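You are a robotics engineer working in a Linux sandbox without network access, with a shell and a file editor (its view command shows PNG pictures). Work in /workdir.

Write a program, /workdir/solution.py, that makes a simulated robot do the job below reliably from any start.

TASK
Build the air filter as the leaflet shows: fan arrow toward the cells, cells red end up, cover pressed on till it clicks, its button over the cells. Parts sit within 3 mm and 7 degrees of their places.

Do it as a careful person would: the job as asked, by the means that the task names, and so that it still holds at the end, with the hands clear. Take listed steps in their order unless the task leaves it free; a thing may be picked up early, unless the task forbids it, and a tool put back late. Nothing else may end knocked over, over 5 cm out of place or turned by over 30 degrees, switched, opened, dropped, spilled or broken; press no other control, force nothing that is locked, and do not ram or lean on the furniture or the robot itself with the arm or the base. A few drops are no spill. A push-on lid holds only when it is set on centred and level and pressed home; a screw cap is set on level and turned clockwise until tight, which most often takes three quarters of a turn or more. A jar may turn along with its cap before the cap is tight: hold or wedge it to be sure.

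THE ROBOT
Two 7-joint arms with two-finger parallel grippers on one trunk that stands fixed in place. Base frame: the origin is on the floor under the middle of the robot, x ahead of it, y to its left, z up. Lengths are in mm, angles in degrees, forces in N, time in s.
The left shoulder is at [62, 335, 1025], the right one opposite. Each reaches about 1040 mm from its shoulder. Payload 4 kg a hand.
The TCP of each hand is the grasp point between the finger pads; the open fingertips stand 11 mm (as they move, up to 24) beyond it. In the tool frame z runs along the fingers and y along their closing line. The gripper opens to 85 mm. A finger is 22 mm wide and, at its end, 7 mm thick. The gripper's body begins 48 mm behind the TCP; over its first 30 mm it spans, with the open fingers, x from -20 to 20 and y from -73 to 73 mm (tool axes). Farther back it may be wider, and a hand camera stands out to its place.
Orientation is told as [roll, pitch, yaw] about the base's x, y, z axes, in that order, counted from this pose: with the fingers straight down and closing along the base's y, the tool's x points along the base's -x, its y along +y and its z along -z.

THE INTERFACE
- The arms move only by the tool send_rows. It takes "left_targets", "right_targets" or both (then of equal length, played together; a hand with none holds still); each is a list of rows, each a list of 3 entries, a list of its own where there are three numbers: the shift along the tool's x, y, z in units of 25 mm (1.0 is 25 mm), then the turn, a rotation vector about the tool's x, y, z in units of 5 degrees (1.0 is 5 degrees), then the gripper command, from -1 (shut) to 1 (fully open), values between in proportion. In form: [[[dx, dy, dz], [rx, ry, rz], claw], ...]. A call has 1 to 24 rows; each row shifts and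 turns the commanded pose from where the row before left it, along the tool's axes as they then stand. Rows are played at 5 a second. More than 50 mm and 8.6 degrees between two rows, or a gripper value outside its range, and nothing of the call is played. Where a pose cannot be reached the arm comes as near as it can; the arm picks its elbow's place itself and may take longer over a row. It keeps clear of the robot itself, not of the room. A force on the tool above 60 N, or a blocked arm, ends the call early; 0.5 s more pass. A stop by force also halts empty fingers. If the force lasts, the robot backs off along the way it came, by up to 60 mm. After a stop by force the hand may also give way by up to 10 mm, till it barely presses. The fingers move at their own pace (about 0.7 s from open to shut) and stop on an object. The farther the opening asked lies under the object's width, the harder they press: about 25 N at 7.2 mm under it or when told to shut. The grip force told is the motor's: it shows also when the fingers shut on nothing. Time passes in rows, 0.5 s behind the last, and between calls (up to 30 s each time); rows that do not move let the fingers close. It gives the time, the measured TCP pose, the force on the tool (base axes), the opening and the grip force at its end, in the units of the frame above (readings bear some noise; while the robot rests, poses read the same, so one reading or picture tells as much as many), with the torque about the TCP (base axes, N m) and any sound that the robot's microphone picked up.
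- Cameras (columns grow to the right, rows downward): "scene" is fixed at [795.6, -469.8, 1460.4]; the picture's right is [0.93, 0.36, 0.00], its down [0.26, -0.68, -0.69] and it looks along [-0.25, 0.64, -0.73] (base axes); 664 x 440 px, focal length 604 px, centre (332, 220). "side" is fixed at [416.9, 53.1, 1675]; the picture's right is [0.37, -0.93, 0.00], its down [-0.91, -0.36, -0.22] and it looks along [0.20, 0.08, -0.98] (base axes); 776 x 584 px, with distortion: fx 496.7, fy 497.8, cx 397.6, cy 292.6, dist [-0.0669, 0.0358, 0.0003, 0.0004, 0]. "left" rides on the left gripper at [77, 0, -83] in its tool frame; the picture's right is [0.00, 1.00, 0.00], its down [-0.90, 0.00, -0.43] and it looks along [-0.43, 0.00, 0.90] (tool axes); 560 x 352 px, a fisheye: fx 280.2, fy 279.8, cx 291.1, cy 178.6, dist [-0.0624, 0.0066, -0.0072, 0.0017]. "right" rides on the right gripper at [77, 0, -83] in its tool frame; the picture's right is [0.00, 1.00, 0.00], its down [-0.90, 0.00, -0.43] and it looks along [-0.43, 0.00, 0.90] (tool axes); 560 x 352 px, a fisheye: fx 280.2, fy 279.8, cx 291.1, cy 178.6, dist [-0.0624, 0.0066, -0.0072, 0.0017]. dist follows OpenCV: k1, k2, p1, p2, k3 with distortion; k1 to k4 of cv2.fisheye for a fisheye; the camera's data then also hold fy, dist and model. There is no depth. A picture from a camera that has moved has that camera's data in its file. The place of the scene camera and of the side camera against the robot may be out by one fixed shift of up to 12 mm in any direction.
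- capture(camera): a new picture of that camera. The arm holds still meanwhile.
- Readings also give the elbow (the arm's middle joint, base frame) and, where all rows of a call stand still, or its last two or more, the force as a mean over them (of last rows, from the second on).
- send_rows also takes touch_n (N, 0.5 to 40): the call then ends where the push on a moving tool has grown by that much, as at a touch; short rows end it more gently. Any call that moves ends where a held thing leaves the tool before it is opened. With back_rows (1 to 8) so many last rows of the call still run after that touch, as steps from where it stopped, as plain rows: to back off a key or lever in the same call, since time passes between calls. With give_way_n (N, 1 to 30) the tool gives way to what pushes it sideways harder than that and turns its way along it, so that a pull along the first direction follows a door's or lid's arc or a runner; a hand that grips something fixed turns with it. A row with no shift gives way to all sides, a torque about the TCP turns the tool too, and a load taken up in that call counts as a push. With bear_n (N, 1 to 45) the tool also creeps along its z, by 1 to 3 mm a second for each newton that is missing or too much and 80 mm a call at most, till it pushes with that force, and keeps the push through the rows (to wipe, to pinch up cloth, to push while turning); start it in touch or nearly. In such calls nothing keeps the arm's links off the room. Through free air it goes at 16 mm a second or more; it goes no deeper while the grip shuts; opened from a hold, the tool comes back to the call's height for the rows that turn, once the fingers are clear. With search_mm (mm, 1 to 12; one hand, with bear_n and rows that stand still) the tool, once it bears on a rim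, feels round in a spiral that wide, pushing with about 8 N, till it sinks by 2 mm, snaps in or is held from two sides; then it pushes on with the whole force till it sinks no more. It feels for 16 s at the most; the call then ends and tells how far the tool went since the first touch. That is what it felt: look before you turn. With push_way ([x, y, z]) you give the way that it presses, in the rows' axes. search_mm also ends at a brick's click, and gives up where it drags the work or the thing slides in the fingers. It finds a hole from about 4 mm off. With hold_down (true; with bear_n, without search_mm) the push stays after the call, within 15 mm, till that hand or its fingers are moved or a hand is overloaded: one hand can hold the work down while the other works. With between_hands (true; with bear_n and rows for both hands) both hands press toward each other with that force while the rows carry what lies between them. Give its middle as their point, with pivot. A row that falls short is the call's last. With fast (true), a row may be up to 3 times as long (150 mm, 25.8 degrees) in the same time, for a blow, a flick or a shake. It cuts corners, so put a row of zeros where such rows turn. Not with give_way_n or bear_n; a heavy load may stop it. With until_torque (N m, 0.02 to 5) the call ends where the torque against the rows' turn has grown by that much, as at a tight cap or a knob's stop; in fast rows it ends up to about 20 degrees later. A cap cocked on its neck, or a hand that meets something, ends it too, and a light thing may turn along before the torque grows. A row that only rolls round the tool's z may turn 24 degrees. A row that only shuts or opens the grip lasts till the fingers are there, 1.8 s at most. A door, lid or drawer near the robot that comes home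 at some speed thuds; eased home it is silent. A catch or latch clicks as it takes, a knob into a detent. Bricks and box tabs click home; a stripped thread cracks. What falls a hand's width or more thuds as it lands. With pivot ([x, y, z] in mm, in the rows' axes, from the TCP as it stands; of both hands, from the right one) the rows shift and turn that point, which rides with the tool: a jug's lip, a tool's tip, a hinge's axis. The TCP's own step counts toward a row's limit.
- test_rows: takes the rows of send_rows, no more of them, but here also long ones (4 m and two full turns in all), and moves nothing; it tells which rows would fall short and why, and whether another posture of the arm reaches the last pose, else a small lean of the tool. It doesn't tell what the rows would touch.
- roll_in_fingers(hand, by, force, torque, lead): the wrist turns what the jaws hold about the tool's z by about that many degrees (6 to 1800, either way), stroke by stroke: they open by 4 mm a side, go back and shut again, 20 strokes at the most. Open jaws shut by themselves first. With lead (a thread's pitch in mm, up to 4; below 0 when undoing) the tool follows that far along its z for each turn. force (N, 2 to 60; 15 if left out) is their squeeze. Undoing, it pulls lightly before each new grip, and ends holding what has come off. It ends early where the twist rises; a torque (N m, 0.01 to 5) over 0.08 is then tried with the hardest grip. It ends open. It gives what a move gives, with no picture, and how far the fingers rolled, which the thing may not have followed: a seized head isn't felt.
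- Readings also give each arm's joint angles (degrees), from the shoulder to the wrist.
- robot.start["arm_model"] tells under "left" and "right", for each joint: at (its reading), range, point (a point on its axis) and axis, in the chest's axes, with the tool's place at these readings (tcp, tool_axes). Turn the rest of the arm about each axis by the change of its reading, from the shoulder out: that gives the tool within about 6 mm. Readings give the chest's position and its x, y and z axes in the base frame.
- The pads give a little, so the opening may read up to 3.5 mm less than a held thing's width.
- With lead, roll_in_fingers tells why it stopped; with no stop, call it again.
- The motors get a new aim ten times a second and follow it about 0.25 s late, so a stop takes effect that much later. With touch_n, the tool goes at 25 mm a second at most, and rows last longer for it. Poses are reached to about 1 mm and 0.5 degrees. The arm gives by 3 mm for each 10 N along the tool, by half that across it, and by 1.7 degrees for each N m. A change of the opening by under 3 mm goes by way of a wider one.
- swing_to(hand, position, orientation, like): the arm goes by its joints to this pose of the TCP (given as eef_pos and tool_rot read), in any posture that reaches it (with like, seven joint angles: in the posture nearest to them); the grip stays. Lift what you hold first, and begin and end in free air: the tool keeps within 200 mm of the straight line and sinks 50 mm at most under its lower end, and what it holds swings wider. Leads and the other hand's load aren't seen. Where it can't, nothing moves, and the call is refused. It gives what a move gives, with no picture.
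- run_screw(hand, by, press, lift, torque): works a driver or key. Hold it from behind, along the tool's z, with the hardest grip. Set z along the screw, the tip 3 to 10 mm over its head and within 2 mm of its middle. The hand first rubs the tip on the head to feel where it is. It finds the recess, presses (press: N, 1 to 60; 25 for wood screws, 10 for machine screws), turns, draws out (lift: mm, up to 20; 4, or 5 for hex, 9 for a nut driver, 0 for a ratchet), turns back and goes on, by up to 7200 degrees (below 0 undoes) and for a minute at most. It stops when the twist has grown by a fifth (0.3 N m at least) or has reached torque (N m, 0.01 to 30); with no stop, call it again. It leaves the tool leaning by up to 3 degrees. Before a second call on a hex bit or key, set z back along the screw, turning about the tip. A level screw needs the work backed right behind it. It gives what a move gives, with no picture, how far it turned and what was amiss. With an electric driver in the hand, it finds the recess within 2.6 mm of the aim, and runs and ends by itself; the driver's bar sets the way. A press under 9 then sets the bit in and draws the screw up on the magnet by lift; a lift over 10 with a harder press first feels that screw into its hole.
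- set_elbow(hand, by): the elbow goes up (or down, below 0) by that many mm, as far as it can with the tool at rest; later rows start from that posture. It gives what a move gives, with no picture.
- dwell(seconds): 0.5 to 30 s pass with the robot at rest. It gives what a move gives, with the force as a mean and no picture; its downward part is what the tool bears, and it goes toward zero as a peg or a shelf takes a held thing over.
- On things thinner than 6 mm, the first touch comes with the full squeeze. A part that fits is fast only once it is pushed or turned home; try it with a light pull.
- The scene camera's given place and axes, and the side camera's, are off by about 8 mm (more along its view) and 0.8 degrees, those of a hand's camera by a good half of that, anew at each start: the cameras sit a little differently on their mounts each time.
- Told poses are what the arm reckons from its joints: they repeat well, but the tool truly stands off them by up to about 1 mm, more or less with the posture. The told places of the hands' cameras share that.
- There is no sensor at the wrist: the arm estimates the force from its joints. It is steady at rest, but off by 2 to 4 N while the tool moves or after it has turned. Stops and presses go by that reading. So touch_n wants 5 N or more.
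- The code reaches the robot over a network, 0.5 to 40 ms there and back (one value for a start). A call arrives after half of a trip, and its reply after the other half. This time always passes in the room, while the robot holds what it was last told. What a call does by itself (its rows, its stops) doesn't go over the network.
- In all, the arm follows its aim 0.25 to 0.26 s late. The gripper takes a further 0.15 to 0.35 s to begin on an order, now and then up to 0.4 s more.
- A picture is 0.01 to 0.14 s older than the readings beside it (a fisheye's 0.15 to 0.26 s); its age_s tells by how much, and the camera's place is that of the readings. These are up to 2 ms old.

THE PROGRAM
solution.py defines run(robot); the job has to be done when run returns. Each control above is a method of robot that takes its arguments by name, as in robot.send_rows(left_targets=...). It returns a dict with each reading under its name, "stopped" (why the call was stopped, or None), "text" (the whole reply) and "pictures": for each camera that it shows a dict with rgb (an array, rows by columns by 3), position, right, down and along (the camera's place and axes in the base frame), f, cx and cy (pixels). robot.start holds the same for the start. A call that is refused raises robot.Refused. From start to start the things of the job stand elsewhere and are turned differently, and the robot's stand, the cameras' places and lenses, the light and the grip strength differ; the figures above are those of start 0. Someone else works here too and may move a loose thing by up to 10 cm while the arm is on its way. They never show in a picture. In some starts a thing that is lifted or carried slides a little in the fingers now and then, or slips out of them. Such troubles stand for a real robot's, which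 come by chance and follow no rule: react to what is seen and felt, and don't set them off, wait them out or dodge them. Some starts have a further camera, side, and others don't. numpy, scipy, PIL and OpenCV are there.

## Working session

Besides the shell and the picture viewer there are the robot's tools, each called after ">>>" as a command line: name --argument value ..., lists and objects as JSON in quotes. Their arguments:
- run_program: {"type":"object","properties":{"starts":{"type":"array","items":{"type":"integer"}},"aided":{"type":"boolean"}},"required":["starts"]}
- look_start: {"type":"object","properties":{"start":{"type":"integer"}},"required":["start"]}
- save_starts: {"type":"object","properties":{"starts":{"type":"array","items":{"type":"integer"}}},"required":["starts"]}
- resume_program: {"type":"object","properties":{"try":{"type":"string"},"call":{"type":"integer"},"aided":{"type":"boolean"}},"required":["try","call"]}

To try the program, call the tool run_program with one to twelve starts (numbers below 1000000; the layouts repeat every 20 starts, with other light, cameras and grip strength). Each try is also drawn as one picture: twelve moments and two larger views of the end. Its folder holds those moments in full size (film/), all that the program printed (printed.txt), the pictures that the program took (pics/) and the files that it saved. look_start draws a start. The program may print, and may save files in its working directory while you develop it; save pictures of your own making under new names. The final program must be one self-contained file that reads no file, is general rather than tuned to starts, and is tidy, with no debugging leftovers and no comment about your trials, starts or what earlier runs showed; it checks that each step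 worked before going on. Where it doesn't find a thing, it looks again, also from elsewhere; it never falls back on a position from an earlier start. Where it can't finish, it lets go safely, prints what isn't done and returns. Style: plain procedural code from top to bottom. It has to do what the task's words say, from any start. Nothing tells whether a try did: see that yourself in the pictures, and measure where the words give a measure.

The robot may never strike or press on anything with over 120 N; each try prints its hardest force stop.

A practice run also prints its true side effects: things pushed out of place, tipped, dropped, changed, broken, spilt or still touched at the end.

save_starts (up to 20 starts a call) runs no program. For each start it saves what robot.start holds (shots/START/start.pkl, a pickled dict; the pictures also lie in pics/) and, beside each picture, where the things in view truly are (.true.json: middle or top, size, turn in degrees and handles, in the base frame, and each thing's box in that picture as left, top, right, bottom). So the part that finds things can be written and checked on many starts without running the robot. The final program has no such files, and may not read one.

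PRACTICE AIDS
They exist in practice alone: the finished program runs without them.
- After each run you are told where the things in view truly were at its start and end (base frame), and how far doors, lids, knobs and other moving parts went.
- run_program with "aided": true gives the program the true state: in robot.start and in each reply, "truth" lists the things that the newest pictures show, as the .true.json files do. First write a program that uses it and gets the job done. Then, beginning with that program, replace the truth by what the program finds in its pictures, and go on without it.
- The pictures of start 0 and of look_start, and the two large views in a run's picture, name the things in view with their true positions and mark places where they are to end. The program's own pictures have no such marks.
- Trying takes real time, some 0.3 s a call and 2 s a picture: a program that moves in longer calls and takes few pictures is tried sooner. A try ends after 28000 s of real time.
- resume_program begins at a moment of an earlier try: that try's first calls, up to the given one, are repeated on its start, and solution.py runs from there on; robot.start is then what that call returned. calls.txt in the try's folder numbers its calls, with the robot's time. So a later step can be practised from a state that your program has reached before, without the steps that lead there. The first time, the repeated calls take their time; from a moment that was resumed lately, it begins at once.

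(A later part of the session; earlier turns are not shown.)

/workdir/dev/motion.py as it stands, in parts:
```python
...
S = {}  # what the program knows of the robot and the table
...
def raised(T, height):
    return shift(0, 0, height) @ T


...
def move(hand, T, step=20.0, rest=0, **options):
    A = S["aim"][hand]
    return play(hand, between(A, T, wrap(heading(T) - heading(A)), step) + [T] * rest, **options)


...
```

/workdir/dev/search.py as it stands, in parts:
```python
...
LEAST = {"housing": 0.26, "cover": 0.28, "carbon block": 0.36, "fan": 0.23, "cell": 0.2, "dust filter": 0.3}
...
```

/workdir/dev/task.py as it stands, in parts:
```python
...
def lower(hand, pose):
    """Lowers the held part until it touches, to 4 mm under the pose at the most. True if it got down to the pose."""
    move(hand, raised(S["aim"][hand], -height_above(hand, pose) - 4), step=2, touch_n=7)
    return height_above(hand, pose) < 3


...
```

```bash
cd /workdir && cat dev/vision.py
```

```text
# ---------------------------------------------------------------- models of the parts

def line(a, b, spacing=3.0):
    """Rows for points along an edge: the point, the edge's direction and, if it is rounded, the way out from its axis."""
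    a, way = np.array(a, float), np.subtract(b, a)
    length = norm(way)
    count = max(1, round(length / spacing))
    return np.c_[a + np.outer((np.arange(count) + 0.5) / count, way), np.tile(way / length, (count, 1)), np.zeros((count, 3))]


def loop(corners, z, spacing=3.0):
    corners = [(x, y, z) for x, y in corners]
    return np.vstack([line(a, b, spacing) for a, b in zip(corners, corners[1:] + corners[:1])])


def rectangle(x0, x1, half, z, spacing=3.0):
    return loop([(x0, -half), (x1, -half), (x1, half), (x0, half)], z, spacing)


def ring(x, radius, z, count=16, rounding=0.0):
    a = np.arange(count) * 2 * np.pi / count
    c, s, one = np.cos(a), np.sin(a), np.ones(count)
    return np.c_[x + radius * c, radius * s, z * one, -s, c, 0 * one, rounding * c, rounding * s, rounding * np.sign(z) * one]


def box_edges(x, y, z0, z1, spacing, radius):
    """The twelve edges of a box, rounded by that radius."""
    posts = [line((i * x, j * y, z0), (i * x, j * y, z1), spacing) for i in (-1, 1) for j in (-1, 1)]
    edges = np.vstack([rectangle(-x, x, y, z0, spacing), rectangle(-x, x, y, z1, spacing)] + posts)
    edges[:, 6:] = radius * np.sign(edges[:, :3] - (0, 0, (z0 + z1) / 2)) * (edges[:, 3:6] == 0)
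    return edges


def solid_box(low, high):
    """A convex solid, as rows of outward normal and distance."""
    return np.c_[np.vstack([np.eye(3), -np.eye(3)]), np.r_[high, -np.array(low)]]


def box_skin(half, inset=3):
    points = box_grid(inset - half, half - inset, 4)
    return np.unique([np.where(np.arange(3) == k, side * half, points) for k in range(3) for side in (-1, 1)], axis=0).reshape(-1, 3)[::3]


def box_model(kind, colour, spacing, radius):
    half = np.array(SIZE[kind]) / 2
    return dict(edges=box_edges(*half[:2], -half[2], half[2], spacing, radius), solids=[solid_box(-half, half)],
                skin=[(colour, box_skin(half))])


def fan_model():
    model = box_model("fan", "blue", 3, 1.2)
    arrow = loop([(-5.5, -3.2), (-1.2, -3.2), (-1.2, -11.1), (6.2, 0), (-1.2, 11.1), (-1.2, 3.2), (-5.5, 3.2)], 20.4, 2)
    mouths = [ring(0, 17.7, x)[:, [2, 1, 0, 5, 4, 3, 6, 7, 8]] for x in (-7.5, 7.5)]
    points = model["skin"][0][1]
    frame = points[(norm(points[:, 1:], axis=1) > 20) & ((points[:, 2] < 20) | (np.abs(points[:, 1]) > 12))]
    return dict(model, edges=np.vstack([model["edges"], arrow] + mouths),
                skin=[("blue", frame), ("white", np.array([(1, y, 20.4) for y in (-5.5, -4.5, 4.5, 5.5)])),
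                      ("blue", np.array([(-3, y, 20.2) for y in (-6.5, -5.5, 5.5, 6.5)]))])


def cover_model():
    model = box_model("cover", "white", 5, 0.9)
    return dict(model, edges=np.vstack([model["edges"], ring(44, 6.9, 15.6, 24), rectangle(-66.3, 66.3, 23.8, -15.5, 5)]),
                skin=model["skin"] + [("orange", ring(44, 3, 15.5, 6)[:, :3])])


def cell_model():
    sides = np.c_[ring(0, 1, 0, 24)[:, :3], np.full(24, 9.0)]
    return dict(edges=np.vstack([ring(0, 8.8, -18.5, 16, 0.9), ring(0, 8.9, 11.7), ring(0, 8.8, 16.9, 16, 0.6), ring(0, 3.7, 18.55, 12)]),
                solids=[np.vstack([sides, (0, 0, 1, 16.9), (0, 0, -1, 18.5)])],
                skin=[("green", np.vstack([ring(0, 9.1, z, 12) for z in (-12, -4, 4)])[:, :3]),
                      ("red", np.vstack([ring(0, 6.3, 17.2, 8), ring(0, 9.1, 14.7, 12)])[:, :3])])


def housing_model():
    ledge, lip, sockets = 4.2, 11.7, (30.2, 53.1)
    walls = [((-65.5, 20.4, 0), (65.5, 23.5, lip)), ((-69.5, 20.4, -13), (69.5, 27, ledge)), ((20, 9.5, -13), (63, 21, 7))]
    walls += [((x0, -y1, z0), (x1, -y0, z1)) for (x0, y0, z0), (x1, y1, z1) in walls]
    ends = [((62.7, -23.5, 0), (65.5, 23.5, lip)), ((62.7, -27, -13), (69.5, 27, ledge))]
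    ends += [((-x1, y0, z0), (-x0, y1, z1)) for (x0, y0, z0), (x1, y1, z1) in ends]
    inner = [((-69.5, -27, -13), (69.5, 27, -9.6)), ((16.8, -21, -13), (20.4, 21, 7)), ((39.8, -21, -13), (43.2, 21, 7))]
    edges = [box_edges(69.5, 27, -12, ledge, 4, 0), rectangle(-66, 66, 23.5, lip, 4), rectangle(-62.6, 62.6, 20.3, lip, 4),
             line((16.5, -20, 7.9), (16.5, 20, 7.9))]
    edges += [rectangle(x - 9.5, x + 9.5, 9.5, 7.9) for x in sockets] + [ring(x, 5.2, -9.5, 12) for x in sockets]
    teal = [rectangle(-69.6, 69.6, 27.1, -5, 12), rectangle(-55, 8, 10, -8.9, 12), rectangle(-64, 64, 22, 12.5, 12)]
    return dict(edges=np.vstack(edges), solids=[solid_box(*box) for box in walls + ends + inner], skin=[("teal", np.vstack(teal)[:, :3])])


# Each model holds a part's edges, its convex solids and points of known colour, in the part's frame.
MODELS = {"housing": housing_model(), "dust filter": box_model("dust filter", "white", 3, 1.2), "fan": fan_model(),
          "carbon block": box_model("carbon block", "black", 3, 1.5), "cell": cell_model(), "cover": cover_model()}


def rebuild_housing():
    """Makes the housing's model show it with the parts that are in it."""
    model = housing_model()
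    for kind, slot in S["placed"]:
        model["edges"] = np.vstack([model["edges"], MODELS[kind]["edges"] + np.r_[slot, np.zeros(6)]])
        model["solids"] += [np.c_[solid[:, :3], solid[:, 3] + solid[:, :3] @ slot] for solid in MODELS[kind]["solids"]]
        model["skin"] += [(colour, points + slot) for colour, points in MODELS[kind]["skin"]]
    MODELS["housing"] = model


def distances(points, parts):
    """For each point, about how far it is from the nearest of the parts; below zero inside of one."""
    gaps = [(apply(inv(part["pose"]), points) @ solid[:, :3].T - solid[:, 3]).max(1)
            for part in parts for solid in MODELS[part["kind"]]["solids"]]
    return np.min(gaps + [np.full(len(points), np.inf)], 0)


def clearance(points, parts):
    return distances(points, parts).min()


# ---------------------------------------------------------------- fitting models to pictures

TOP_COLOURS = {"housing": ["teal"], "dust filter": ["white"], "carbon block": ["black"], "fan": ["blue"],
               "cell": ["red", "green"], "cover": ["white"]}
UPRIGHT, FLAT = np.eye(4), turn("y", 90)
QUARTERS = [turn("x", degrees) for degrees in (0, 90, 180, 270)]


def unhidden(eye, points, parts):
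    """Which of the points can be seen from the eye past the parts."""
    seen = np.ones(len(points), bool)
    for part in parts:
        starts, end = apply(inv(part["pose"]), points), apply(inv(part["pose"]), eye)
        for solid in MODELS[part["kind"]]["solids"]:
            near, far = starts @ solid[:, :3].T - solid[:, 3] + 0.2, solid[:, :3] @ end - solid[:, 3] + 0.2
            crossing = near / (near - far + 1e-9)
            enter = np.where(near > 0, np.where(far > 0, 2, crossing), 0).max(1)
            seen &= enter > np.where((near <= 0) & (far > 0), crossing, 1).min(1)
    return seen


def in_sight(view, points, parts):
    """Which of the points the camera sees past the gripper and the parts."""
    return (sample(view["clear"], project(view, points)) > 0.99) & unhidden(camera(view)[:3, 3], points, parts)


def visible_edges(view, part, others):
    """The points of the part's edges and outline that the view shows, and their directions."""
    edges, eye = MODELS[part["kind"]]["edges"], apply(inv(part["pose"]), camera(view)[:3, 3])
    if part["kind"] == "cell" and norm(eye[:2]) > 12:
        flanks = np.arctan2(eye[1], eye[0]) + np.array([-1, 1]) * np.arccos(9 / norm(eye[:2]))
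        edges = np.vstack([edges] + [line((x, y, -17), (x, y, 16)) for x, y in zip(9 * np.cos(flanks), 9 * np.sin(flanks))])
    points, ways, bulges = np.hsplit(edges[in_sight(view, apply(part["pose"], edges[:, :3]), [part] + others)], 3)
    across = np.cross(ways, points - eye)
    across /= norm(across, axis=1)[:, None] + 1e-9
    extent, radius = (across * bulges).sum(1), norm(bulges, axis=1) / np.sqrt(2)
    points = points - across * (extent - np.clip(extent, -radius, radius))[:, None]
    return apply(part["pose"], points), ways @ part["pose"][:3, :3].T


def edge_profiles(view, part, others, motions, reach):
    """The picture's gradient across each visible edge point, and how many pixels each motion shifts that point."""
    points, ways = visible_edges(view, part, others)
    pixels = project(view, points)
    along = project(view, points + ways) - pixels
    along /= norm(along, axis=1)[:, None] + 1e-6
    across = along[:, ::-1] * np.float32([1, -1])
    slopes = np.array([((project(view, apply(T, points)) - pixels) * across).sum(1) for T in motions]).T
    steps = np.arange(-reach - 0.5, reach + 0.75, 0.5, dtype=np.float32)[:, None]
    strip = sum(sample(view["image"], (pixels + k * along)[:, None] + steps * across[:, None]) for k in (-1, 0, 1)) / 3
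    gradient = norm(strip[:, 2:] - strip[:, :-2], axis=2) / (strip[:, 1:-1].mean(2) + 150) * 250
    return gradient, slopes


def strength(gradient):
    return gradient ** 2 / (gradient ** 2 + 36)


def nearest_edges(gradient, tolerance):
    """For each profile, the offset of the edge that best fits its middle, and that edge's weight."""
    offsets = (np.arange(1, gradient.shape[1] - 1) - (gradient.shape[1] - 1) / 2) / 2
    before, at, after = gradient[:, :-2], gradient[:, 1:-1], gradient[:, 2:]
    offsets = offsets + np.clip(peak_offset(before, at, after), -1, 1) / 2
    weights = (at >= before) * (at > after) * strength(at) * np.exp(-(offsets / tolerance) ** 2 / 2)
    rows, best = np.arange(len(at)), weights.argmax(1)
    return offsets[rows, best], weights[rows, best]


def solve(slopes, offsets, weights, pull, spread):
    """Robust least squares step; pull is the way back to the prior, whose width is spread."""
    step = np.zeros(slopes.shape[1])
    for scale in (2.0, 1.0, 0.6, 0.6):
        w = weights / (1 + ((offsets - slopes @ step) / scale) ** 2)
        step = np.linalg.solve(slopes.T @ (slopes * w[:, None]) + np.diag(spread ** -2.0), slopes.T @ (w * offsets) + pull / spread ** 2)
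    return step


def match_quality(part, views, others):
    """From 0 to 1: how well the part's edges and colours show in the views; and how many edge points were in sight."""
    gradient = np.vstack([edge_profiles(view, part, others, [np.eye(4)], 2)[0] for view in views])
    if len(gradient) < 12:
        return 0.0, 0
    shares = []
    for colour, skin in MODELS[part["kind"]]["skin"]:
        points = apply(part["pose"], skin)
        lit = unhidden(part["pose"][:3, 3] + (0, 0, 100), points, [part]) | (colour != "white")
        values = []
        for view in views:
            way = camera(view)[:3, 3] - points
            not_edge_on = distances(points + 3 * way / norm(way, axis=1)[:, None], [part]) > 1
            counted = lit & not_edge_on & in_sight(view, points, [part] + others)
            values += list(sample(view["colours"][colour], project(view, points))[counted])
        shares.append((sum(values) + 0.7) / (len(values) + 1))
    return nearest_edges(gradient, 1.0)[1].mean() * np.prod(shares) ** (0.75 / len(shares)), len(gradient)


def fit(part, views, others, spread, axes=np.eye(3)):
    """The part moved onto its edges in the views, within about spread (mm and degrees) along and about the axes."""
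    spread = np.array(spread, float)
    free, frame = np.eye(6)[spread > 0], shift(*part["pose"][:3, 3])
    frame[:3, :3], spread = axes, spread[spread > 0]
    part, total, random = dict(part), np.zeros(len(spread)), np.random.default_rng(0)
    for searching, reach in ((spread.max() > 1.5, 24 if spread.max() > 1.5 else 4), (False, 3), (False, 2)):
        frame[:3, 3] = part["pose"][:3, 3]
        motions = [frame @ nudge(v) @ inv(frame) for v in free]
        gradient, slopes = map(np.vstack, zip(*(edge_profiles(view, part, others, motions, reach) for view in views)))
        if len(gradient) < 12:
            return dict(part, quality=0.0, seen=0)
        if searching:
            step, profile = np.zeros(len(spread)), np.float32(strength(gradient / 1.5))
            keep = random.permutation(len(profile))[:400]
            for width in (1.2, 0.5, 0.2):
                tries = np.vstack([step, step + width * spread * random.uniform(-1, 1, (300 * len(spread), len(spread)))])
                columns = np.clip(np.int32(2 * (tries @ slopes[keep].T + reach) + 0.5), 0, 4 * reach)
                step = tries[np.argmax(profile[keep, columns].mean(1) - 0.01 * ((tries / spread) ** 2).sum(1))]
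        else:
            step = solve(slopes, *nearest_edges(gradient, reach / 2), -total, spread)
        total += step
        part["pose"] = frame @ nudge(step @ free) @ inv(frame) @ part["pose"]
    part["quality"], part["seen"] = match_quality(part, views, others)
    return part


def along_pleats(part, views):
    """The dust filter's pose, turned by a quarter if its pleats turn out to run along its y axis."""
    y, z = np.meshgrid(np.arange(-14, 14.1, 0.5), np.arange(-14, 14.1, 0.5))
    ripple = np.zeros(2)
    for view in views:
        side = np.sign(apply(inv(part["pose"]), camera(view)[:3, 3])[0])
        face = apply(part["pose"], np.dstack([np.full_like(y, 6 * side), y, z]))
        if sample(view["clear"], project(view, face)).mean() > 0.95:
            patch = sample(view["image"], project(view, face)).mean(2)
            ripple += [abs(np.diff(patch.mean(axis)) @ np.exp(1j * np.pi * y[0, 1:] / 2)) for axis in (0, 1)]
    return part["pose"] @ turn("x", 90 if ripple[1] > 2 * ripple[0] + 15 else 0)


def by_arrow(part, views):
    """The fan's pose, turned about its x axis to the face that shows the arrow, or else to the next face out of sight."""
    spots = [(-1.5, 0, 20.4), (0, -2, 20.4), (0, 2, 20.4), (1.5, 0, 20.4)] + [(x, y, 20.4) for x in (-3, 3) for y in (-14, 14)]
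    evidence = np.zeros(4)
    for view, k in itertools.product(views, range(4)):
        pose = part["pose"] @ QUARTERS[k]
        points, eye = apply(pose, spots), apply(inv(pose), camera(view)[:3, 3]) - (0, 0, 20)
        if eye[2] > 0.25 * norm(eye) and in_sight(view, points, []).all():
            arrow, face = np.log(sample(view["image"], project(view, points))[:, 0].reshape(2, 4).mean(1) + 10)
            evidence[k] += eye[2] / norm(eye) * (min(arrow - face, 1) - 0.3)
    return part["pose"] @ QUARTERS[evidence.argmax()]


def level_grid(centre, half, step, height):
    x, y = np.meshgrid(*(centre[k] + np.arange(-half, half + step / 2, step) for k in (0, 1)))
    return np.dstack([x, y, np.full_like(x, height)])


def plan_maps(views, grid, colours):
    """On a level grid, averaged over the views: the match to the colours, and edges as numbers of doubled direction."""
    paint, edges, total = 0, 0, 0.15
    for view in views:
        pixels, way = project(view, grid), camera(view)[:3, 3] - grid
        weight = sample(view["clear"], pixels) * (way[..., 2] / norm(way, axis=2)) ** 2
        image = sample(view["image"], pixels)
        slope = cv2.Sobel(image, -1, 1, 0) + 1j * cv2.Sobel(image, -1, 0, 1)
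        edges = edges + weight * (slope ** 2).sum(2) / ((np.abs(slope) ** 2).sum(2) + 80 ** 2)
        paint = paint + weight * sample(sum(view["colours"][name] for name in colours), pixels)
        total = total + weight
    return np.float32(paint / total), edges / total


def candidates(kind, rest, views, centre, half, count, level=0):
    """The likeliest poses of a part that rests in that attitude, at that level over the table, found by its top face."""
    length, width, height = np.abs(rest[:3, :3]) @ SIZE[kind]
    round_top = kind == "cell" and height > 30
    top = {"housing": 20, "cover": height - 1, "cell": height - 1 if round_top else 10}.get(kind, height)
    grid = level_grid(centre, half, 2, S["table"] + level + top)
    paint, edges = plan_maps(views, grid, ["red"] if round_top and rest[2, 2] > 0 else TOP_COLOURS[kind])
    size = int(np.hypot(length, width) / 4) + 3
    offsets = np.add.outer(1j * np.arange(-size, size + 1), np.arange(-size, size + 1)) * 2
    yaws, scores = [0] if round_top else np.arange(0, 180, 4 if length > 100 else 10), []
    for yaw in yaws:
        spin = np.exp(1j * np.radians(yaw))
        x, y = (offsets / spin).real, (offsets / spin).imag
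        inside = np.float32((np.abs(x) < length / 2 - 1) & (np.abs(y) < width / 2 - 1))
        score = cv2.filter2D(paint, -1, inside / inside.sum()).clip(0, 1)
        if round_top:
            scores.append(score - cv2.blur(paint, (25, 25)))
            continue
        aligned = np.float32((edges / spin ** 2).real)
        for u, v, a, b, sign in ((x, y, length, width, 1), (y, x, width, length, -1)):
            for side in (-1, 1):
                kernel = np.float32(np.exp(-((u - side * a / 2) / 2) ** 2) * (np.abs(v) < b / 2))
                score = score * (cv2.filter2D(sign * aligned, -1, kernel / kernel.sum()).clip(0, 1) + 0.1) ** 0.35
        scores.append(score)
    best, yaw, found = np.max(scores, 0), np.argmax(scores, 0), []
    for _ in range(count):
        at = np.unravel_index(best.argmax(), best.shape)
        if best[at] > 0.03:
            place = shift(*grid[at][:2], S["table"] + level + height / 2)
            found.append(dict(kind=kind, pose=place @ turn("z", yaws[yaw[at]]) @ rest))
        cv2.circle(best, (int(at[1]), int(at[0])), 8, 0, -1)
    return found


def adjust(views, parts, reaches):
    """Fits the cameras' mounts, the table's height and the standing parts' places together."""
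    spread = np.r_[[2, 2, 2, 0.5, 0.5, 0.5] * 2, 3, [3, 3, 4] * len(parts)]
    for reach in reaches:
        rows = []
        for view, (k, part) in itertools.product(views, enumerate(parts)):
            eye, middle, first = camera(view), shift(*part["pose"][:3, 3]), 6 * HANDS.index(view["hand"])
            motions = [eye @ nudge(-v) @ inv(eye) for v in np.eye(6)] + [middle @ nudge(v) @ inv(middle) for v in np.eye(6)[[2, 0, 1, 5]]]
            gradient, slopes = edge_profiles(view, part, [other for other in parts if other is not part], motions, reach)
            row = np.zeros((len(slopes), len(spread)))
            row[:, np.r_[first:first + 6, 12, 13 + 3 * k:16 + 3 * k]] = slopes
            rows.append((row, *nearest_edges(gradient, reach / 2)))
        step = solve(*map(np.concatenate, zip(*rows)), 0 * spread, spread)
        for hand, v in zip(HANDS, step[:12].reshape(2, 6)):
            S["mount"][hand] = S["mount"][hand] @ nudge(v)
        S["table"] += step[12]
        for part, (x, y, yaw) in zip(parts, step[13:].reshape(-1, 3)):
            part["pose"] = shift(*part["pose"][:3, 3] + (x, y, step[12])) @ turn("z", yaw) @ shift(*-part["pose"][:3, 3]) @ part["pose"]
```

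```bash
cd /workdir && cat dev/search.py dev/plan.py
```

```text
# ---------------------------------------------------------------- finding the parts

LEAST = {"housing": 0.26, "cover": 0.28, "carbon block": 0.36, "fan": 0.23, "cell": 0.2, "dust filter": 0.3}
WORK_AREA = (600, 20)
SURVEY = [(480, 170, 955, 30), (620, 180, 970, 100), (680, 100, 945, 180), (600, 0, 970, 255), (470, 40, 945, 325)]
CLOSE_UPS = [(320, -20, 95), (250, 0, 85), (180, 20, 85), (110, 0, 85), (40, 0, 105)]  # twist, lean, height
RESTS = {"housing": [UPRIGHT], "dust filter": [UPRIGHT, FLAT], "carbon block": [UPRIGHT, FLAT], "fan": [UPRIGHT, FLAT],
         "cell": [UPRIGHT, FLAT, QUARTERS[2]], "cover": QUARTERS + [FLAT, FLAT @ QUARTERS[2]]}
CUBE = [nudge(np.r_[0, 0, 0, spin.as_rotvec(degrees=True)]) for spin in Rotation.create_group("O")]


def others(part):
    """The parts on the table besides this one."""
    return [other for other in S["parts"] if other is not part and other is not S["held"]]


def ranked(fits):
    return sorted(fits, key=lambda found: -found["quality"])


def apart(part, around):
    """Whether the part keeps out of the others, within 3 mm; the cover is hollow and may be over them."""
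    return clearance(apply(part["pose"], corners(part["kind"], 3) * (1 if part["kind"] == "cover" else 0.6)), around) > -3


def best_fit(part, views, around):
    """The part fitted where it rests, whichever way round matches best."""
    kind = part["kind"]
    if part.get("aslant"):
        return fit(part, views, around, (2, 2, 1, 2, 2, 3))
    if kind == "cell" and slant(part["pose"]) < 45:
        return fit(part, views, around, (4, 4, 0, 0, 0, 0))
    spread = (4, 4, 0, 0, 0, 6)
    found = fit(part, views, around, spread)
    if kind == "carbon block":
        return found
    if kind == "dust filter":
        return dict(found, pose=along_pleats(found, views))
    if kind == "fan":
        part = found = fit(dict(part, pose=by_arrow(found, views)), views, around, spread)
    flipped = fit(dict(part, pose=part["pose"] @ turn("x" if kind == "cell" else "z", 180)), views, around, spread)
    return flipped if flipped["quality"] > 1.05 * found["quality"] else found


def detect(kind, views, around, centre, half, rests):
    """Parts of that kind that the views show on the table apart from the known ones, the best match first."""
    guesses = [guess for rest in rests for guess in candidates(kind, rest, views, centre, half, 6 if kind == "dust filter" else 4)]
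    fits = [best_fit(guess, views, around) for guess in guesses if clearance(guess["pose"][None, :3, 3], around) > 3]
    return ranked(dict(found, aslant=False) for found in fits if found["quality"] >= LEAST[kind] and apart(found, around))


def detect_aslant(kind, views, around, centre):
    """Like detect, for a part that lies in or on something or leans on it. The best guesses are varied in rounds."""
    random = np.random.default_rng(0)
    alike = [cube for cube in CUBE if np.allclose(np.abs(cube[:3, :3]) @ SIZE[kind], SIZE[kind])]
    pool = [guess for rest in RESTS[kind][:2] for level in range(4, 46, 8) for guess in candidates(kind, rest, views, centre, 110, 3, level)]
    for keep, turns in ((len(pool), [UPRIGHT, turn("z", 180)]), (3, alike), (8, 25), (6, 25), (4, 12), (1, alike)):
        if np.isscalar(turns):
            turns = [nudge(np.r_[0, 0, 0, random.normal(0, turns, 3)]) for _ in range(6)]
        fits = [fit(dict(part, pose=part["pose"] @ T), views, around, (5, 5, 7, 14, 14, 10)) for part in pool[:keep] for T in turns]
        pool = ranked(found for found in fits + pool if "quality" in found and apart(found, around))
    return [dict(found, aslant=True) for found in pool[:1] if found["quality"] >= LEAST[kind]]


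def confirm(part, views):
    """Refits the part at or near the place where it is thought to be; False if the views don't show it there."""
    kind = part["kind"]
    found = best_fit(part, views, others(part))
    if not part.get("aslant"):
        rivals = detect(kind, views, others(part), part["pose"][:3, 3], 110, RESTS[kind])
        found = rivals[0] if rivals and rivals[0]["quality"] > 1.1 * found["quality"] else found
    if found["quality"] >= LEAST[kind]:
        part.update(found)
    return found["quality"] >= LEAST[kind]


def sweep(hand, offset=0):
    """Pictures of the whole work area from one hand."""
    side, views = 1 if hand == "left" else -1, []
    free_hand(hand)
    for x, y, z, twist in SURVEY:
        pose = facing(hand, (x - offset, 20 + side * (y - offset), z), 180 + side * (twist - 180))
        travel(hand, pulled_in(hand, pose, 705))
        views.append(look(hand))
    return views


def find_housing(views):
    """The housing, or None. It also gives the table's height, as the views share its colour at one height only."""
    centre = np.mean([view["tool"][:3, 3] for view in views], 0)
    heights = centre[2] - np.arange(120, 400, 10)
    votes = [cv2.GaussianBlur(plan_maps(views, level_grid(centre, 402, 6, z), ["teal"])[0] ** 2, (0, 0), 4).max() for z in heights]
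    guesses = []
    for S["table"] in heights[np.argmax(votes)] - (20, 10, 0):
        guesses += [guess for yaw in (0, 180) for guess in candidates("housing", turn("z", yaw), views, centre, 400, 1)]
    if not guesses:
        return None
    housing = ranked(fit(guess, views, [], (4, 4, 7, 0, 0, 6)) for guess in guesses)[0]
    S["table"] = housing["pose"][2, 3] - SIZE["housing"][2] / 2
    adjust(views, [housing], (5, 4, 3, 2))
    housing = best_fit(housing, views, [])
    return housing if housing["quality"] >= LEAST["housing"] else None


def take_stock():
    """Finds the table and the parts, and how the cameras sit on the hands. False if there is no housing."""
    views = []
    for offset in (0, 60):
        for hand in HANDS:
            views += sweep(hand, offset)
            calibrate_on_fingers([view for view in views if view["hand"] == hand])
        S["housing"] = find_housing(views)
        if S["housing"]:
            break
    else:
        return False
    S["parts"] = [S["housing"]]
    for kind in ("cover", "carbon block", "fan", "cell", "dust filter"):
        wanted = sum(step[0] == kind for step in STEPS)
        for part in detect(kind, views, S["parts"], WORK_AREA, 400, [UPRIGHT]):
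            if wanted and clearance(part["pose"][None, :3, 3], S["parts"]) > 3:
                S["parts"].append(part)
                wanted -= 1
        if kind in ("cover", "cell"):
            adjust(views, S["parts"], (5, 4, 3, 2))
    places = np.float32([part["pose"][:2, 3] for part in S["parts"]])
    S["bench"] = cv2.convexHull(places)
    heights = {}
    for hand in HANDS[::-1]:
        free_hand(hand)
        own = [view for view in views if view["hand"] == hand]
        for twist, lean, height in CLOSE_UPS:
            spot = pulled_in(hand, tool_at((*places.mean(0), S["table"] + height), 0), 620)[:3, 3]
            travel(hand, facing(hand, spot, twist if hand == "left" else 360 - twist, lean) @ shift(25, 0, 0))
            own.append(look(hand))
        adjust(own, S["parts"], (6, 5, 4, 3, 3, 2, 2))
        heights[hand] = S["table"]
    S["offset"] = {hand: S["table"] - heights[hand] for hand in HANDS}
    return True


def relocate(part, hand):
    """Looks for a part that isn't where it was: close by first, then all over. False if it isn't found."""
    kind, centre, views = part["kind"], part["pose"][:3, 3], []
    for height, twists in ((130, (180, 60, 300)), (200, (120, 240))):
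        for twist in twists:
            pose = facing(hand, (*centre[:2], max(S["table"] + height, top_of(part) + 50)), twist) @ shift(-20, 0, 0)
            travel(hand, pulled_in(hand, pose, 705))
            views.append(look_past_load(hand))
        found = detect(kind, views, others(part), centre, height + 20, RESTS[kind])
        if found and found[0]["quality"] > 1.7 * LEAST[kind]:
            break
    else:
        rivals = [] if part is S["housing"] else detect_aslant(kind, views, others(part), centre)
        found = rivals if rivals and (not found or rivals[0]["quality"] > 1.15 * found[0]["quality"]) else found
    if found:
        part.update(found[0])
    return bool(found) or not S["held"] and search_everywhere(part)


def search_everywhere(part):
    views = sweep("left", 30) + sweep("right", 30)
    found = detect(part["kind"], views, others(part), WORK_AREA, 400, RESTS[part["kind"]])
    if found:
        part.update(found[0])
    return bool(found)


def look_past_load(hand):
    """A picture. A held part is checked in it for having shifted or slid down in the fingers, and then blanked out."""
    view, part = look(hand), S["held"]
    if not part:
        return view
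    axes = turn("z", heading(view["tool"]))[:3, :3]
    steady = fit(dict(part, pose=view["tool"] @ part["in hand"]), [view], others(part), (0, 1.4, 0, 0, 0, 0), axes)
    slid = fit(steady, [view], others(part), (0.7, 0.5, 9, 0, 0, 0), axes)
    sunk = steady["pose"][2, 3] - slid["pose"][2, 3] > 1.5 and slid["quality"] > 1.25 * steady["quality"]
    part.update(slid if sunk else steady)
    part["in hand"] = inv(view["tool"]) @ part["pose"]
    return without(view, part)


# ---------------------------------------------------------------- choosing how to grip and where to put down

WRIST_POINTS = np.vstack([[(50 * np.cos(a), 50 * np.sin(a), z) for a in np.arange(12) * np.pi / 6 for z in (-85, -130, -200)],
                          box_grid((-24, -77, -80), (24, 77, -45), 4),
                          apply(shift(77, 0, -83) @ turn("y", -25), box_grid((-26, -26, -42), (32, 26, 8), 4))])


def gripper_points(width):
    tip, half = fingertip(width), width / 2
    points = [(x, side * (half + out), tip - back) for side in (-1, 1) for x in (-11, -4, 4, 11)
              for back in range(0, 40, 6) for out in (0, 7 + back / 5)]
    points += [(x, side * (half + out), tip - 44) for side in (-1, 1) for x in (-18, 18) for out in (8, 26)]
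    return np.vstack([points, WRIST_POINTS])


def strain(hand, T):
    """How near the arm comes to its limits at T and above it; infinite beyond them."""
    if not (in_reach(hand, T) and in_reach(hand, raised(T, LIFT))):
        return np.inf
    reach, _, twist = posture(hand, T)
    across = -T[1, 3] if hand == "left" else T[1, 3]
    return max(0, abs(twist - 180) - 130) / 5 + max(0, reach - 690) / 8 + max(0, across - 100) / 30 + slant(T) ** 2 / 40 + slant(T) / 4


def crowding(T, width, gap, around):
    """How near the gripper comes to the parts at T, shut on that width or open by gap; infinite if it would touch."""
    points = apply(T, np.vstack([gripper_points(width), gripper_points(width + gap)]))
    room = clearance(points, [part for part in around if norm(part["pose"][:2, 3] - T[:2, 3]) < 260])
    return 20 / room if room > 1.2 and points[:, 2].min() > S["table"] + 1.5 else np.inf


def uprightness(kind, pose):
    """1 for a part that stands upright, less by 1 for each quarter turn that it takes to stand it up."""
    if kind in ("dust filter", "carbon block"):
        return abs(pose[2, 2])
    return pose[2, 2] - abs(pose[2, 1]) * (kind == "cover")


def top_frames(part):
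    """Frames in the part with z upmost and y across a width that the fingers span, each with the part's size along it."""
    spins = range(0, 90, 18) if part["kind"] == "cell" else [0]
    frames = [(turn("z", spin) @ cube, np.abs(cube[:3, :3].T) @ SIZE[part["kind"]]) for spin in spins for cube in CUBE]
    upmost = max((part["pose"] @ frame)[2, 2] for frame, _ in frames)
    return [(frame, size) for frame, size in frames if (part["pose"] @ frame)[2, 2] > upmost - 0.02 and size[1] < 60]


def grasps(part, around, stretched=False):
    """The ways to grip the part from above, cheapest first. Stretched ones lean farther, and sideways too."""
    kind, pose, ways = part["kind"], part["pose"], []
    upright = uprightness(kind, pose) > 0.7
    leans = range(-36, 37, 6) if upright and not stretched else range(-60, 61, 10)
    for frame, size in top_frames(part):
        full = {"cell": 12.5, "cover": 20}.get(kind, 14.5) if upright else min(size[2] - 2.5, 20)
        holds, alongs = [(full, 14), (full, 8)], [0, -3, 3, -6, 6]
        if part.get("aslant"):
            holds += [(0.7 * full, 8), (6, 8)]
            alongs += [-12, 12, -18, 18] if size[0] > 30 else []
        for lean, roll, along in itertools.product(leans, (0, -14, 14) if stretched else [0], alongs):
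            for rank, (depth, gap) in enumerate(holds):
                height = size[2] / 2 - depth + 11 * abs(np.sin(np.radians(lean))) + abs(roll) / 4
                grip = frame @ turn("x", roll) @ tool_at((along, 0, height), 0, lean) @ shift(0, 0, -fingertip(size[1]))
                costs = {hand: strain(hand, pose @ grip) + abs(along) + abs(roll) + 25 * rank for hand in HANDS}
                if min(costs.values()) == np.inf or clearance(apply(pose @ grip, WRIST_POINTS), [part]) < 3:
                    break
                crowded = 2 * crowding(pose @ grip, size[1], gap, around)
                if crowded < np.inf:
                    way = dict(frame=frame, grip=grip, size=size + (0, abs(roll) / 5, 0), gap=gap)
                    ways += [dict(way, hand=hand, cost=cost + crowded) for hand, cost in costs.items() if cost < np.inf]
                    break
    return sorted(ways, key=lambda way: way["cost"])


def seat_cost(kind, way, T):
    """The cost of working at the housing with the tool at T."""
    cost = strain(way["hand"], T)
    return cost + crowding(T, way["size"][1], 8, [S["housing"]]) if cost < np.inf and kind != "cover" else cost


def alignment(kind, seat):
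    """1 for a part that is turned as it has to be in the housing, less for one that isn't."""
    lengthwise = {"cell": 1, "fan": seat[0, 0], "cover": seat[0, 0]}.get(kind, abs(seat[0, 0]))
    return min(lengthwise, uprightness(kind, seat))


def plan_insertion(kind, slot, ways):
    """The cheapest of the ways that goes straight into the slot, with the part's seat in the housing's frame."""
    best = None
    for way, flip in itertools.product(ways, (0, 180)):
        if best and way["cost"] > best["cost"]:
            break
        seat = shift(*slot) @ turn("z", flip) @ inv(way["frame"])
        if alignment(kind, seat) > 0.9:
            target = S["housing"]["pose"] @ seat @ way["grip"]
            cost = way["cost"] + seat_cost(kind, way, target)
            if cost < (best["cost"] if best else np.inf):
                best = dict(way, seat=seat, target=target, cost=cost)
    return best


def free_spots(kind, around):
    """Roomy places among those that the parts came from, as near to both shoulders as can be."""
    grid = level_grid(S["bench"].mean((0, 1)), 240, 30, S["table"] + 10).reshape(-1, 3)
    spots = [(max(norm(spot - S["shoulder"][hand]) for hand in HANDS), clearance(spot[None], around) - norm(SIZE[kind][:2]) / 2, spot)
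             for spot in grid if cv2.pointPolygonTest(S["bench"], spot[:2].tolist(), True) > -10]
    spots.sort(key=lambda spot: max(spot[0], 680) / 3 - min(spot[1], 60))
    return [spot for _, room, spot in spots if room > 15][:6]


def plan_set_downs(kind, ways, around):
    """Ways to put the part on the table, tipped by each way's tip, cheapest first."""
    plans = []
    for (rank, spot), yaw in itertools.product(enumerate(free_spots(kind, around)), range(0, 360, 30)):
        options = []
        for way in ways:
            height = way["size"][0 if way["tip"] else 2]
            goal = shift(*spot[:2], S["table"] + height / 2) @ turn("z", yaw) @ turn("y", way["tip"]) @ inv(way["frame"])
            cost = strain(way["hand"], goal @ way["grip"])
            if cost < np.inf:
                cost += way["cost"] + rank + crowding(goal @ way["grip"], way["size"][1], 14, around)
                options.append(dict(way, goal=goal, cost=cost))
        plans += sorted(options, key=lambda plan: plan["cost"])[:1]
    return sorted((plan for plan in plans if plan["cost"] < np.inf), key=lambda plan: plan["cost"])


def plan_move(part, slot, around, relay=True):
    """The next move for the part: into its slot, or upright again, or to a place from which one of these works."""
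    kind, ways = part["kind"], grasps(part, around)
    plan = not part.get("aslant") and plan_insertion(kind, slot, ways)
    if plan:
        return plan
    ways = ways or grasps(part, around, stretched=True)
    tipping = [dict(way, tip=tip) for way in ways for tip in (-90, 90)
               if uprightness(kind, turn("y", tip) @ inv(way["frame"])) > uprightness(kind, inv(way["frame"])) + 0.5
               and (turn("y", tip) @ inv(way["frame"]) @ way["grip"])[2, 2] < -0.49]
    plans = plan_set_downs(kind, tipping[:24], around) if tipping else []
    if plans or not relay:
        return plans[0] if plans else None
    plans = plan_set_downs(kind, [dict(way, tip=0) for way in ways[:8]], around)
    return next((plan for plan in plans[:30] if plan_move(dict(kind=kind, pose=plan["goal"]), slot, around, False)), None)
```

```bash
cd /workdir && cat dev/task.py
```

```text
# ---------------------------------------------------------------- picking and placing

def holding(hand):
    """Whether the fingers still stand apart by the held part's width."""
    return -6 < opening(hand) - S["held"]["width"] < 3


def still_held(hand):
    """If the fingers have lost their part, notes where, opens them and returns False."""
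    part = S["held"]
    if holding(hand):
        return True
    part.update(pose=shift(*(tool(hand) @ part["in hand"])[:2, 3], S["table"] + 20), astray=True)
    S["held"] = None
    set_opening(hand, max(part["width"], opening(hand)) + 8)
    rise(hand, S["table"] + 110)
    return False


def let_go(hand):
    """Opens a little and draws the hand up."""
    part, S["held"] = S["held"], None
    set_opening(hand, part["width"] + 8)
    rise(hand, max(tool(hand)[2, 3], top_of(part)) + LIFT)


def pick(part, plan):
    """Looks at the part from above, grips it and lifts it. False if it isn't as planned or isn't held."""
    hand, grip, width = plan["hand"], plan["grip"], plan["size"][1]
    free_hand(hand)
    planned = part["pose"] @ grip
    travel(hand, raised(planned, LIFT))
    if not confirm(part, [look(hand)]):
        part["astray"] = True
        return False
    T = part["pose"] @ grip
    if differ(T, planned):
        return False
    S["claw"][hand] = (width + plan["gap"]) / 42.5 - 1
    move(hand, raised(T, LIFT), rest=3)
    move(hand, T, step=5, touch_n=8)
    if tool(hand)[2, 3] - T[2, 3] > 3:
        rise(hand, T[2, 3] + LIFT)
        part["astray"] = True
        return False
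    settle(hand, T, [(0, 0, 20)])
    set_opening(hand, width - 9)
    play(hand, [S["aim"][hand]] * 2)
    part.update({"plan": plan, "width": width, "came from": part["pose"], "in hand": inv(grip), "aslant": False})
    S["held"] = part
    if holding(hand):
        view, gripped = look(hand), tool(hand) @ inv(grip)
        gripped[2, 3] = part["pose"][2, 3]
        part.update(fit(dict(part, pose=gripped), [view], others(part), (2, 1, 0, 0, 0, 0), turn("z", heading(T))[:3, :3]))
        part["in hand"] = inv(view["tool"]) @ part["pose"]
        rise(hand, T[2, 3] + LIFT)
    return still_held(hand)


def carry(hand, pose):
    """Carries the held part to that pose, or as near as the arm reaches. False if it is lost on the way."""
    travel(hand, pulled_in(hand, pose @ inv(S["held"]["in hand"])), step=20)
    return still_held(hand)


def height_above(hand, pose):
    return (tool(hand) @ S["held"]["in hand"])[2, 3] - pose[2, 3]


def lower(hand, pose):
    """Lowers the held part until it touches, to 4 mm under the pose at the most. True if it got down to the pose."""
    move(hand, raised(S["aim"][hand], -height_above(hand, pose) - 4), step=2, touch_n=7)
    return height_above(hand, pose) < 3


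def set_down(hand, goal):
    """Stands the held part on the table."""
    part = S["held"]
    height = max(LIFT, tool(hand)[2, 3] - (goal @ inv(part["in hand"]))[2, 3])
    rise(hand, (goal @ inv(part["in hand"]))[2, 3] + height)
    if not (still_held(hand) and carry(hand, raised(goal, height))):
        return
    look_past_load(hand)
    if move(hand, raised(goal, 12) @ inv(part["in hand"]), step=5, touch_n=8):
        lower(hand, goal)
    if still_held(hand):
        part["astray"] = abs(height_above(hand, goal)) > 4
        part["pose"] = shift(*(tool(hand) @ part["in hand"] - goal)[:2, 3], 0) @ goal
        let_go(hand)


def put_aside(plan):
    """Gets rid of the held part at a free place."""
    part = S["held"]
    plans = plan_set_downs(part["kind"], [dict(plan, tip=0)], others(part))
    set_down(plan["hand"], plans[0]["goal"] if plans else part["came from"])


def approach(plan):
    """Brings the held part to just over its seat, checking the housing's place on the way. False if that fails."""
    hand, seat, part, housing = plan["hand"], plan["seat"], S["held"], S["housing"]
    kind = part["kind"]
    beside = [housing["pose"] @ shift(0, side * (40 + SIZE[kind][1]), LIFT) @ seat for side in (-1, 1)]
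    if not carry(hand, min(beside, key=lambda pose: (not in_reach(hand, pose @ plan["grip"]), norm(pose[:3, 3] - tool(hand)[:3, 3])))):
        return False
    housing["astray"] = not (confirm(housing, [look_past_load(hand)]) or relocate(housing, hand))
    if not still_held(hand) or housing["astray"]:
        return False
    T = housing["pose"] @ seat @ plan["grip"]
    if differ(T, plan["target"]) and seat_cost(kind, plan, T) == np.inf:
        return False
    if not carry(hand, raised(housing["pose"], LIFT) @ seat):
        return False
    S["clicked"] = False
    over = raised(seat, 18 - seat[2, 3] + SIZE[kind][2] / 2)
    if not move(hand, housing["pose"] @ over @ inv(part["in hand"]), step=5, rest=3, touch_n=7) and not still_held(hand):
        return False
    fitted = fit(housing, [look_past_load(hand)], [], (1.4, 1.4, 0, 0, 0, 1))
    if height_above(hand, housing["pose"] @ over) > 3:
        return False
    if fitted["seen"] > 80:
        if fitted["quality"] < LEAST["housing"]:
            return False
        housing.update(fitted)
    underside = corners(kind)[apply(seat, corners(kind))[:, 2] < seat[2, 3]]
    settle(hand, housing["pose"] @ over @ inv(part["in hand"]), apply(part["in hand"], underside))
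    return still_held(hand)


def push_home(hand, goal):
    """Lowers the held part into its seat, feeling for the way in if it sticks. True if it is home; the cover must click."""
    if not lower(hand, goal) and holding(hand):
        look_past_load(hand)
        if height_above(hand, goal) >= 3 and not S["clicked"]:
            press(hand, 8, 2, search_mm=4)
    if not still_held(hand):
        return False
    if S["held"]["kind"] != "cover":
        return height_above(hand, goal) < 3
    if S["clicked"] or height_above(hand, goal) < 4:
        press(hand, 25, 8)
        if not S["clicked"]:
            press(hand, 40, 8)
    return S["clicked"]


def insert(plan):
    """Sets the held part into its seat and lets go of it there. If that fails, the hand ends empty all the same."""
    hand, part = plan["hand"], S["held"]
    for _ in range(3):
        if approach(plan) and push_home(hand, S["housing"]["pose"] @ plan["seat"]):
            part["pose"] = S["housing"]["pose"] @ plan["seat"]
            let_go(hand)
            return True
        if S["held"]:
            rise(hand, tool(hand)[2, 3] + LIFT - height_above(hand, S["housing"]["pose"] @ plan["seat"]))
        if not S["held"] or not still_held(hand):
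            return False
    put_aside(plan)
    return False


def sits_in(part, slot, hand):
    """Whether the hand's camera shows the part in that slot."""
    kind, housing, view = part["kind"], S["housing"], look(hand)
    if kind != "cover":
        housing.update(fit(housing, [without(view, part)], [], (1.4, 1.4, 0, 0, 0, 1)))
    place = housing["pose"] @ shift(*slot)
    found = fit(dict(kind=kind, pose=place), [view], [housing], (1.4, 1.4, 1, 0, 0, 0 if kind == "cell" else 1))
    return found["quality"] >= (0.14 if kind == "cell" else 0.24) and norm(found["pose"][:3, 3] - place[:3, 3]) < 2.8


def lies_home(part, slot):
    """Whether the part, as it was last seen, is in that slot."""
    seat = inv(S["housing"]["pose"]) @ part["pose"]
    return norm(seat[:3, 3] - slot) < 2.2 and alignment(part["kind"], seat) > 0.99 and (part["kind"] != "cover" or S["clicked"])


def install(kind, slot):
    """Does one step of the leaflet. Returns the part that is then in the slot, or None if it can't be done."""
    for _ in range(18):
        loose = [part for part in S["parts"] if part["kind"] == kind]
        astray = [part for part in [S["housing"]] + loose if part.get("astray")]
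        if not loose:
            part = dict(kind=kind)
            if not search_everywhere(part):
                return None
            S["parts"].append(part)
        elif astray:
            part = astray[0]
            hand = min(HANDS, key=lambda hand: norm(part["pose"][:3, 3] - S["shoulder"][hand]))
            free_hand(hand)
            part["astray"] = False
            if not relocate(part, hand):
                if part is S["housing"]:
                    return None
                S["parts"] = others(part)
            elif part is not S["housing"] and lies_home(part, slot):
                return part
        elif kind == "cover" and S["clicked"]:
            return None
        else:
            plans = [(plan, part) for part in loose for plan in [plan_move(part, slot, others(part))] if plan]
            if not plans:
                for part in loose:
                    part["astray"] = True
                continue
            plan, part = min(plans, key=lambda pair: (not pair[1].get("aslant"), "goal" in pair[0], pair[0]["cost"]))
            if not pick(part, plan):
                continue
            if "goal" in plan:
                set_down(plan["hand"], plan["goal"])
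            elif insert(plan):
                if sits_in(part, slot, plan["hand"]):
                    return part
                part["astray"] = True
    return None


def start_up(robot):
    chest, axes = np.array(robot.start["chest position"]), np.array(robot.start["chest axes"])
    S.update(robot=robot, readings=dict(robot.start), clicked=False, held=None, parts=[], placed=[], table=0.0)
    S["offset"] = {hand: 0.0 for hand in HANDS}
    S["shoulder"] = {hand: chest + np.array(robot.start["arm_model"][hand]["point"][1]) @ axes for hand in HANDS}
    S["aim"] = {hand: tool(hand) for hand in HANDS}
    S["claw"] = {hand: 1.0 for hand in HANDS}
    S["mount"] = {hand: np.eye(4) for hand in HANDS}
    rebuild_housing()


def build():
    """Follows the leaflet for as long as each step works."""
    for kind, slot in STEPS:
        part = install(kind, slot)
        if not part:
            return
        S["parts"] = others(part)
        S["placed"].append((kind, slot))
        rebuild_housing()


def withdraw():
    """Puts down what is still held and takes both hands up and away."""
    S["aim"] = {hand: tool(hand) for hand in HANDS}
    if S["held"] and still_held(S["held"]["plan"]["hand"]):
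        put_aside(S["held"]["plan"])
    for hand in HANDS:
        rise(hand, S["table"] + 110)
        park(hand)


def run(robot):
    start_up(robot)
    try:
        if take_stock():
            build()
    except robot.Refused as refusal:
        print("The robot refused a move:", refusal)
    withdraw()
    missing = [kind for kind, _ in STEPS[len(S["placed"]):]]
    print("Not fitted: " + ", ".join(missing) if missing else "The air filter is built.")
```

```bash
cd /workdir && cp -r dev dev_backup_0530 && python - <<'EOF'
import re
def sub(path, old, new):
    s=open(path).read()
    assert s.count(old)==1,(path,old,s.count(old))
    open(path,'w').write(s.replace(old,new))
sub('dev/task.py','''    if move(hand, raised(goal, 12) @ inv(part["in hand"]), step=5, touch_n=8):
        lower(hand, goal)
''','''    move(hand, raised(goal, 12) @ inv(part["in hand"]), step=5, touch_n=8)
    lower(hand, goal)
''')
sub('dev/search.py','"dust filter": 0.3}','"dust filter": 0.42}')
sub('dev/search.py','> 1.7 * LEAST[kind]','> LEAST[kind] + 0.25')
sub('dev/task.py','''    S.update(robot=robot,''','''    S.clear()
    S.update(robot=robot,''')
EOF
for f in motion camera vision search plan task; do awk -v f=$f 'length>120{print f":"FNR": "length": "$0}' dev/$f.py; done
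```

```text
motion:159: 127:             rows.append([(step[:3, 3] / 25).round(5).tolist(), (rotation_vector(step) / 5).round(5).tolist(), S["claw"][hand]])
motion:163: 123:         S["clicked"] |= any("heard" in line and ("snap" in line or "click" in line) for line in reply["text"].splitlines())
camera:51: 121:     cv2.circle(clear, np.int32(view["centre"]).tolist(), int(view["focal"][0] * (0.98 if view["fisheye"] else 3)), 1, -1)
vision:6: 122:     """Rows for points along an edge: the point, the edge's direction and, if it is rounded, the way out from its axis."""
vision:10: 126:     return np.c_[a + np.outer((np.arange(count) + 0.5) / count, way), np.tile(way / length, (count, 1)), np.zeros((count, 3))]
vision:25: 126:     return np.c_[x + radius * c, radius * s, z * one, -s, c, 0 * one, rounding * c, rounding * s, rounding * np.sign(z) * one]
vision:43: 138:     return np.unique([np.where(np.arange(3) == k, side * half, points) for k in range(3) for side in (-1, 1)], axis=0).reshape(-1, 3)[::3]
vision:65: 122:     return dict(model, edges=np.vstack([model["edges"], ring(44, 6.9, 15.6, 24), rectangle(-66.3, 66.3, 23.8, -15.5, 5)]),
vision:71: 138:     return dict(edges=np.vstack([ring(0, 8.8, -18.5, 16, 0.9), ring(0, 8.9, 11.7), ring(0, 8.8, 16.9, 16, 0.6), ring(0, 3.7, 18.55, 12)]),
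vision:79: 123:     walls = [((-65.5, 20.4, 0), (65.5, 23.5, lip)), ((-69.5, 20.4, -13), (69.5, 27, ledge)), ((20, 9.5, -13), (63, 21, 7))]
vision:83: 121:     inner = [((-69.5, -27, -13), (69.5, 27, -9.6)), ((16.8, -21, -13), (20.4, 21, 7)), ((39.8, -21, -13), (43.2, 21, 7))]
vision:84: 123:     edges = [box_edges(69.5, 27, -12, ledge, 4, 0), rectangle(-66, 66, 23.5, lip, 4), rectangle(-62.6, 62.6, 20.3, lip, 4),
vision:88: 138:     return dict(edges=np.vstack(edges), solids=[solid_box(*box) for box in walls + ends + inner], skin=[("teal", np.vstack(teal)[:, :3])])
vision:148: 124:         edges = np.vstack([edges] + [line((x, y, -17), (x, y, 16)) for x, y in zip(9 * np.cos(flanks), 9 * np.sin(flanks))])
vision:190: 137:         step = np.linalg.solve(slopes.T @ (slopes * w[:, None]) + np.diag(spread ** -2.0), slopes.T @ (w * offsets) + pull / spread ** 2)
vision:229: 122:                 tries = np.vstack([step, step + width * spread * random.uniform(-1, 1, (300 * len(spread), len(spread)))])
vision:254: 122:     """The fan's pose, turned about its x axis to the face that shows the arrow, or else to the next face out of sight."""
vision:255: 127:     spots = [(-1.5, 0, 20.4), (0, -2, 20.4), (0, 2, 20.4), (1.5, 0, 20.4)] + [(x, y, 20.4) for x in (-3, 3) for y in (-14, 14)]
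vision:286: 121:     """The likeliest poses of a part that rests in that attitude, at that level over the table, found by its top face."""
vision:326: 138:             motions = [eye @ nudge(-v) @ inv(eye) for v in np.eye(6)] + [middle @ nudge(v) @ inv(middle) for v in np.eye(6)[[2, 0, 1, 5]]]
vision:327: 121:             gradient, slopes = edge_profiles(view, part, [other for other in parts if other is not part], motions, reach)
vision:336: 136:             part["pose"] = shift(*part["pose"][:3, 3] + (x, y, step[12])) @ turn("z", yaw) @ shift(*-part["pose"][:3, 3]) @ part["pose"]
search:25: 122:     return clearance(apply(part["pose"], corners(part["kind"], 3) * (1 if part["kind"] == "cover" else 0.6)), around) > -3
search:49: 131:     guesses = [guess for rest in rests for guess in candidates(kind, rest, views, centre, half, 6 if kind == "dust filter" else 4)]
search:51: 122:     return ranked(dict(found, aslant=False) for found in fits if found["quality"] >= LEAST[kind] and apart(found, around))
search:58: 141:     pool = [guess for rest in RESTS[kind][:2] for level in range(4, 46, 8) for guess in candidates(kind, rest, views, centre, 110, 3, level)]
search:62: 132:         fits = [fit(dict(part, pose=part["pose"] @ T), views, around, (5, 5, 7, 14, 14, 10)) for part in pool[:keep] for T in turns]
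search:94: 131:     votes = [cv2.GaussianBlur(plan_maps(views, level_grid(centre, 402, 6, z), ["teal"])[0] ** 2, (0, 0), 4).max() for z in heights]
plan:5: 126: WRIST_POINTS = np.vstack([[(50 * np.cos(a), 50 * np.sin(a), z) for a in np.arange(12) * np.pi / 6 for z in (-85, -130, -200)],
plan:24: 135:     return max(0, abs(twist - 180) - 130) / 5 + max(0, reach - 690) / 8 + max(0, across - 100) / 30 + slant(T) ** 2 / 40 + slant(T) / 4
plan:42: 122:     """Frames in the part with z upmost and y across a width that the fingers span, each with the part's size along it."""
plan:105: 134:     spots = [(max(norm(spot - S["shoulder"][hand]) for hand in HANDS), clearance(spot[None], around) - norm(SIZE[kind][:2]) / 2, spot)
plan:118: 121:             goal = shift(*spot[:2], S["table"] + height / 2) @ turn("z", yaw) @ turn("y", way["tip"]) @ inv(way["frame"])
plan:141: 122:     return next((plan for plan in plans[:30] if plan_move(dict(kind=kind, pose=plan["goal"]), slot, around, False)), None)
task:56: 123:         part.update(fit(dict(part, pose=gripped), [view], others(part), (2, 1, 0, 0, 0, 0), turn("z", heading(T))[:3, :3]))
task:106: 135:     if not carry(hand, min(beside, key=lambda pose: (not in_reach(hand, pose @ plan["grip"]), norm(pose[:3, 3] - tool(hand)[:3, 3])))):
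task:118: 121:     if not move(hand, housing["pose"] @ over @ inv(part["in hand"]), step=5, rest=3, touch_n=7) and not still_held(hand):
task:133: 124:     """Lowers the held part into its seat, feeling for the way in if it sticks. True if it is home; the cover must click."""
task:178: 128:     return norm(seat[:3, 3] - slot) < 2.2 and alignment(part["kind"], seat) > 0.99 and (part["kind"] != "cover" or S["clicked"])
```

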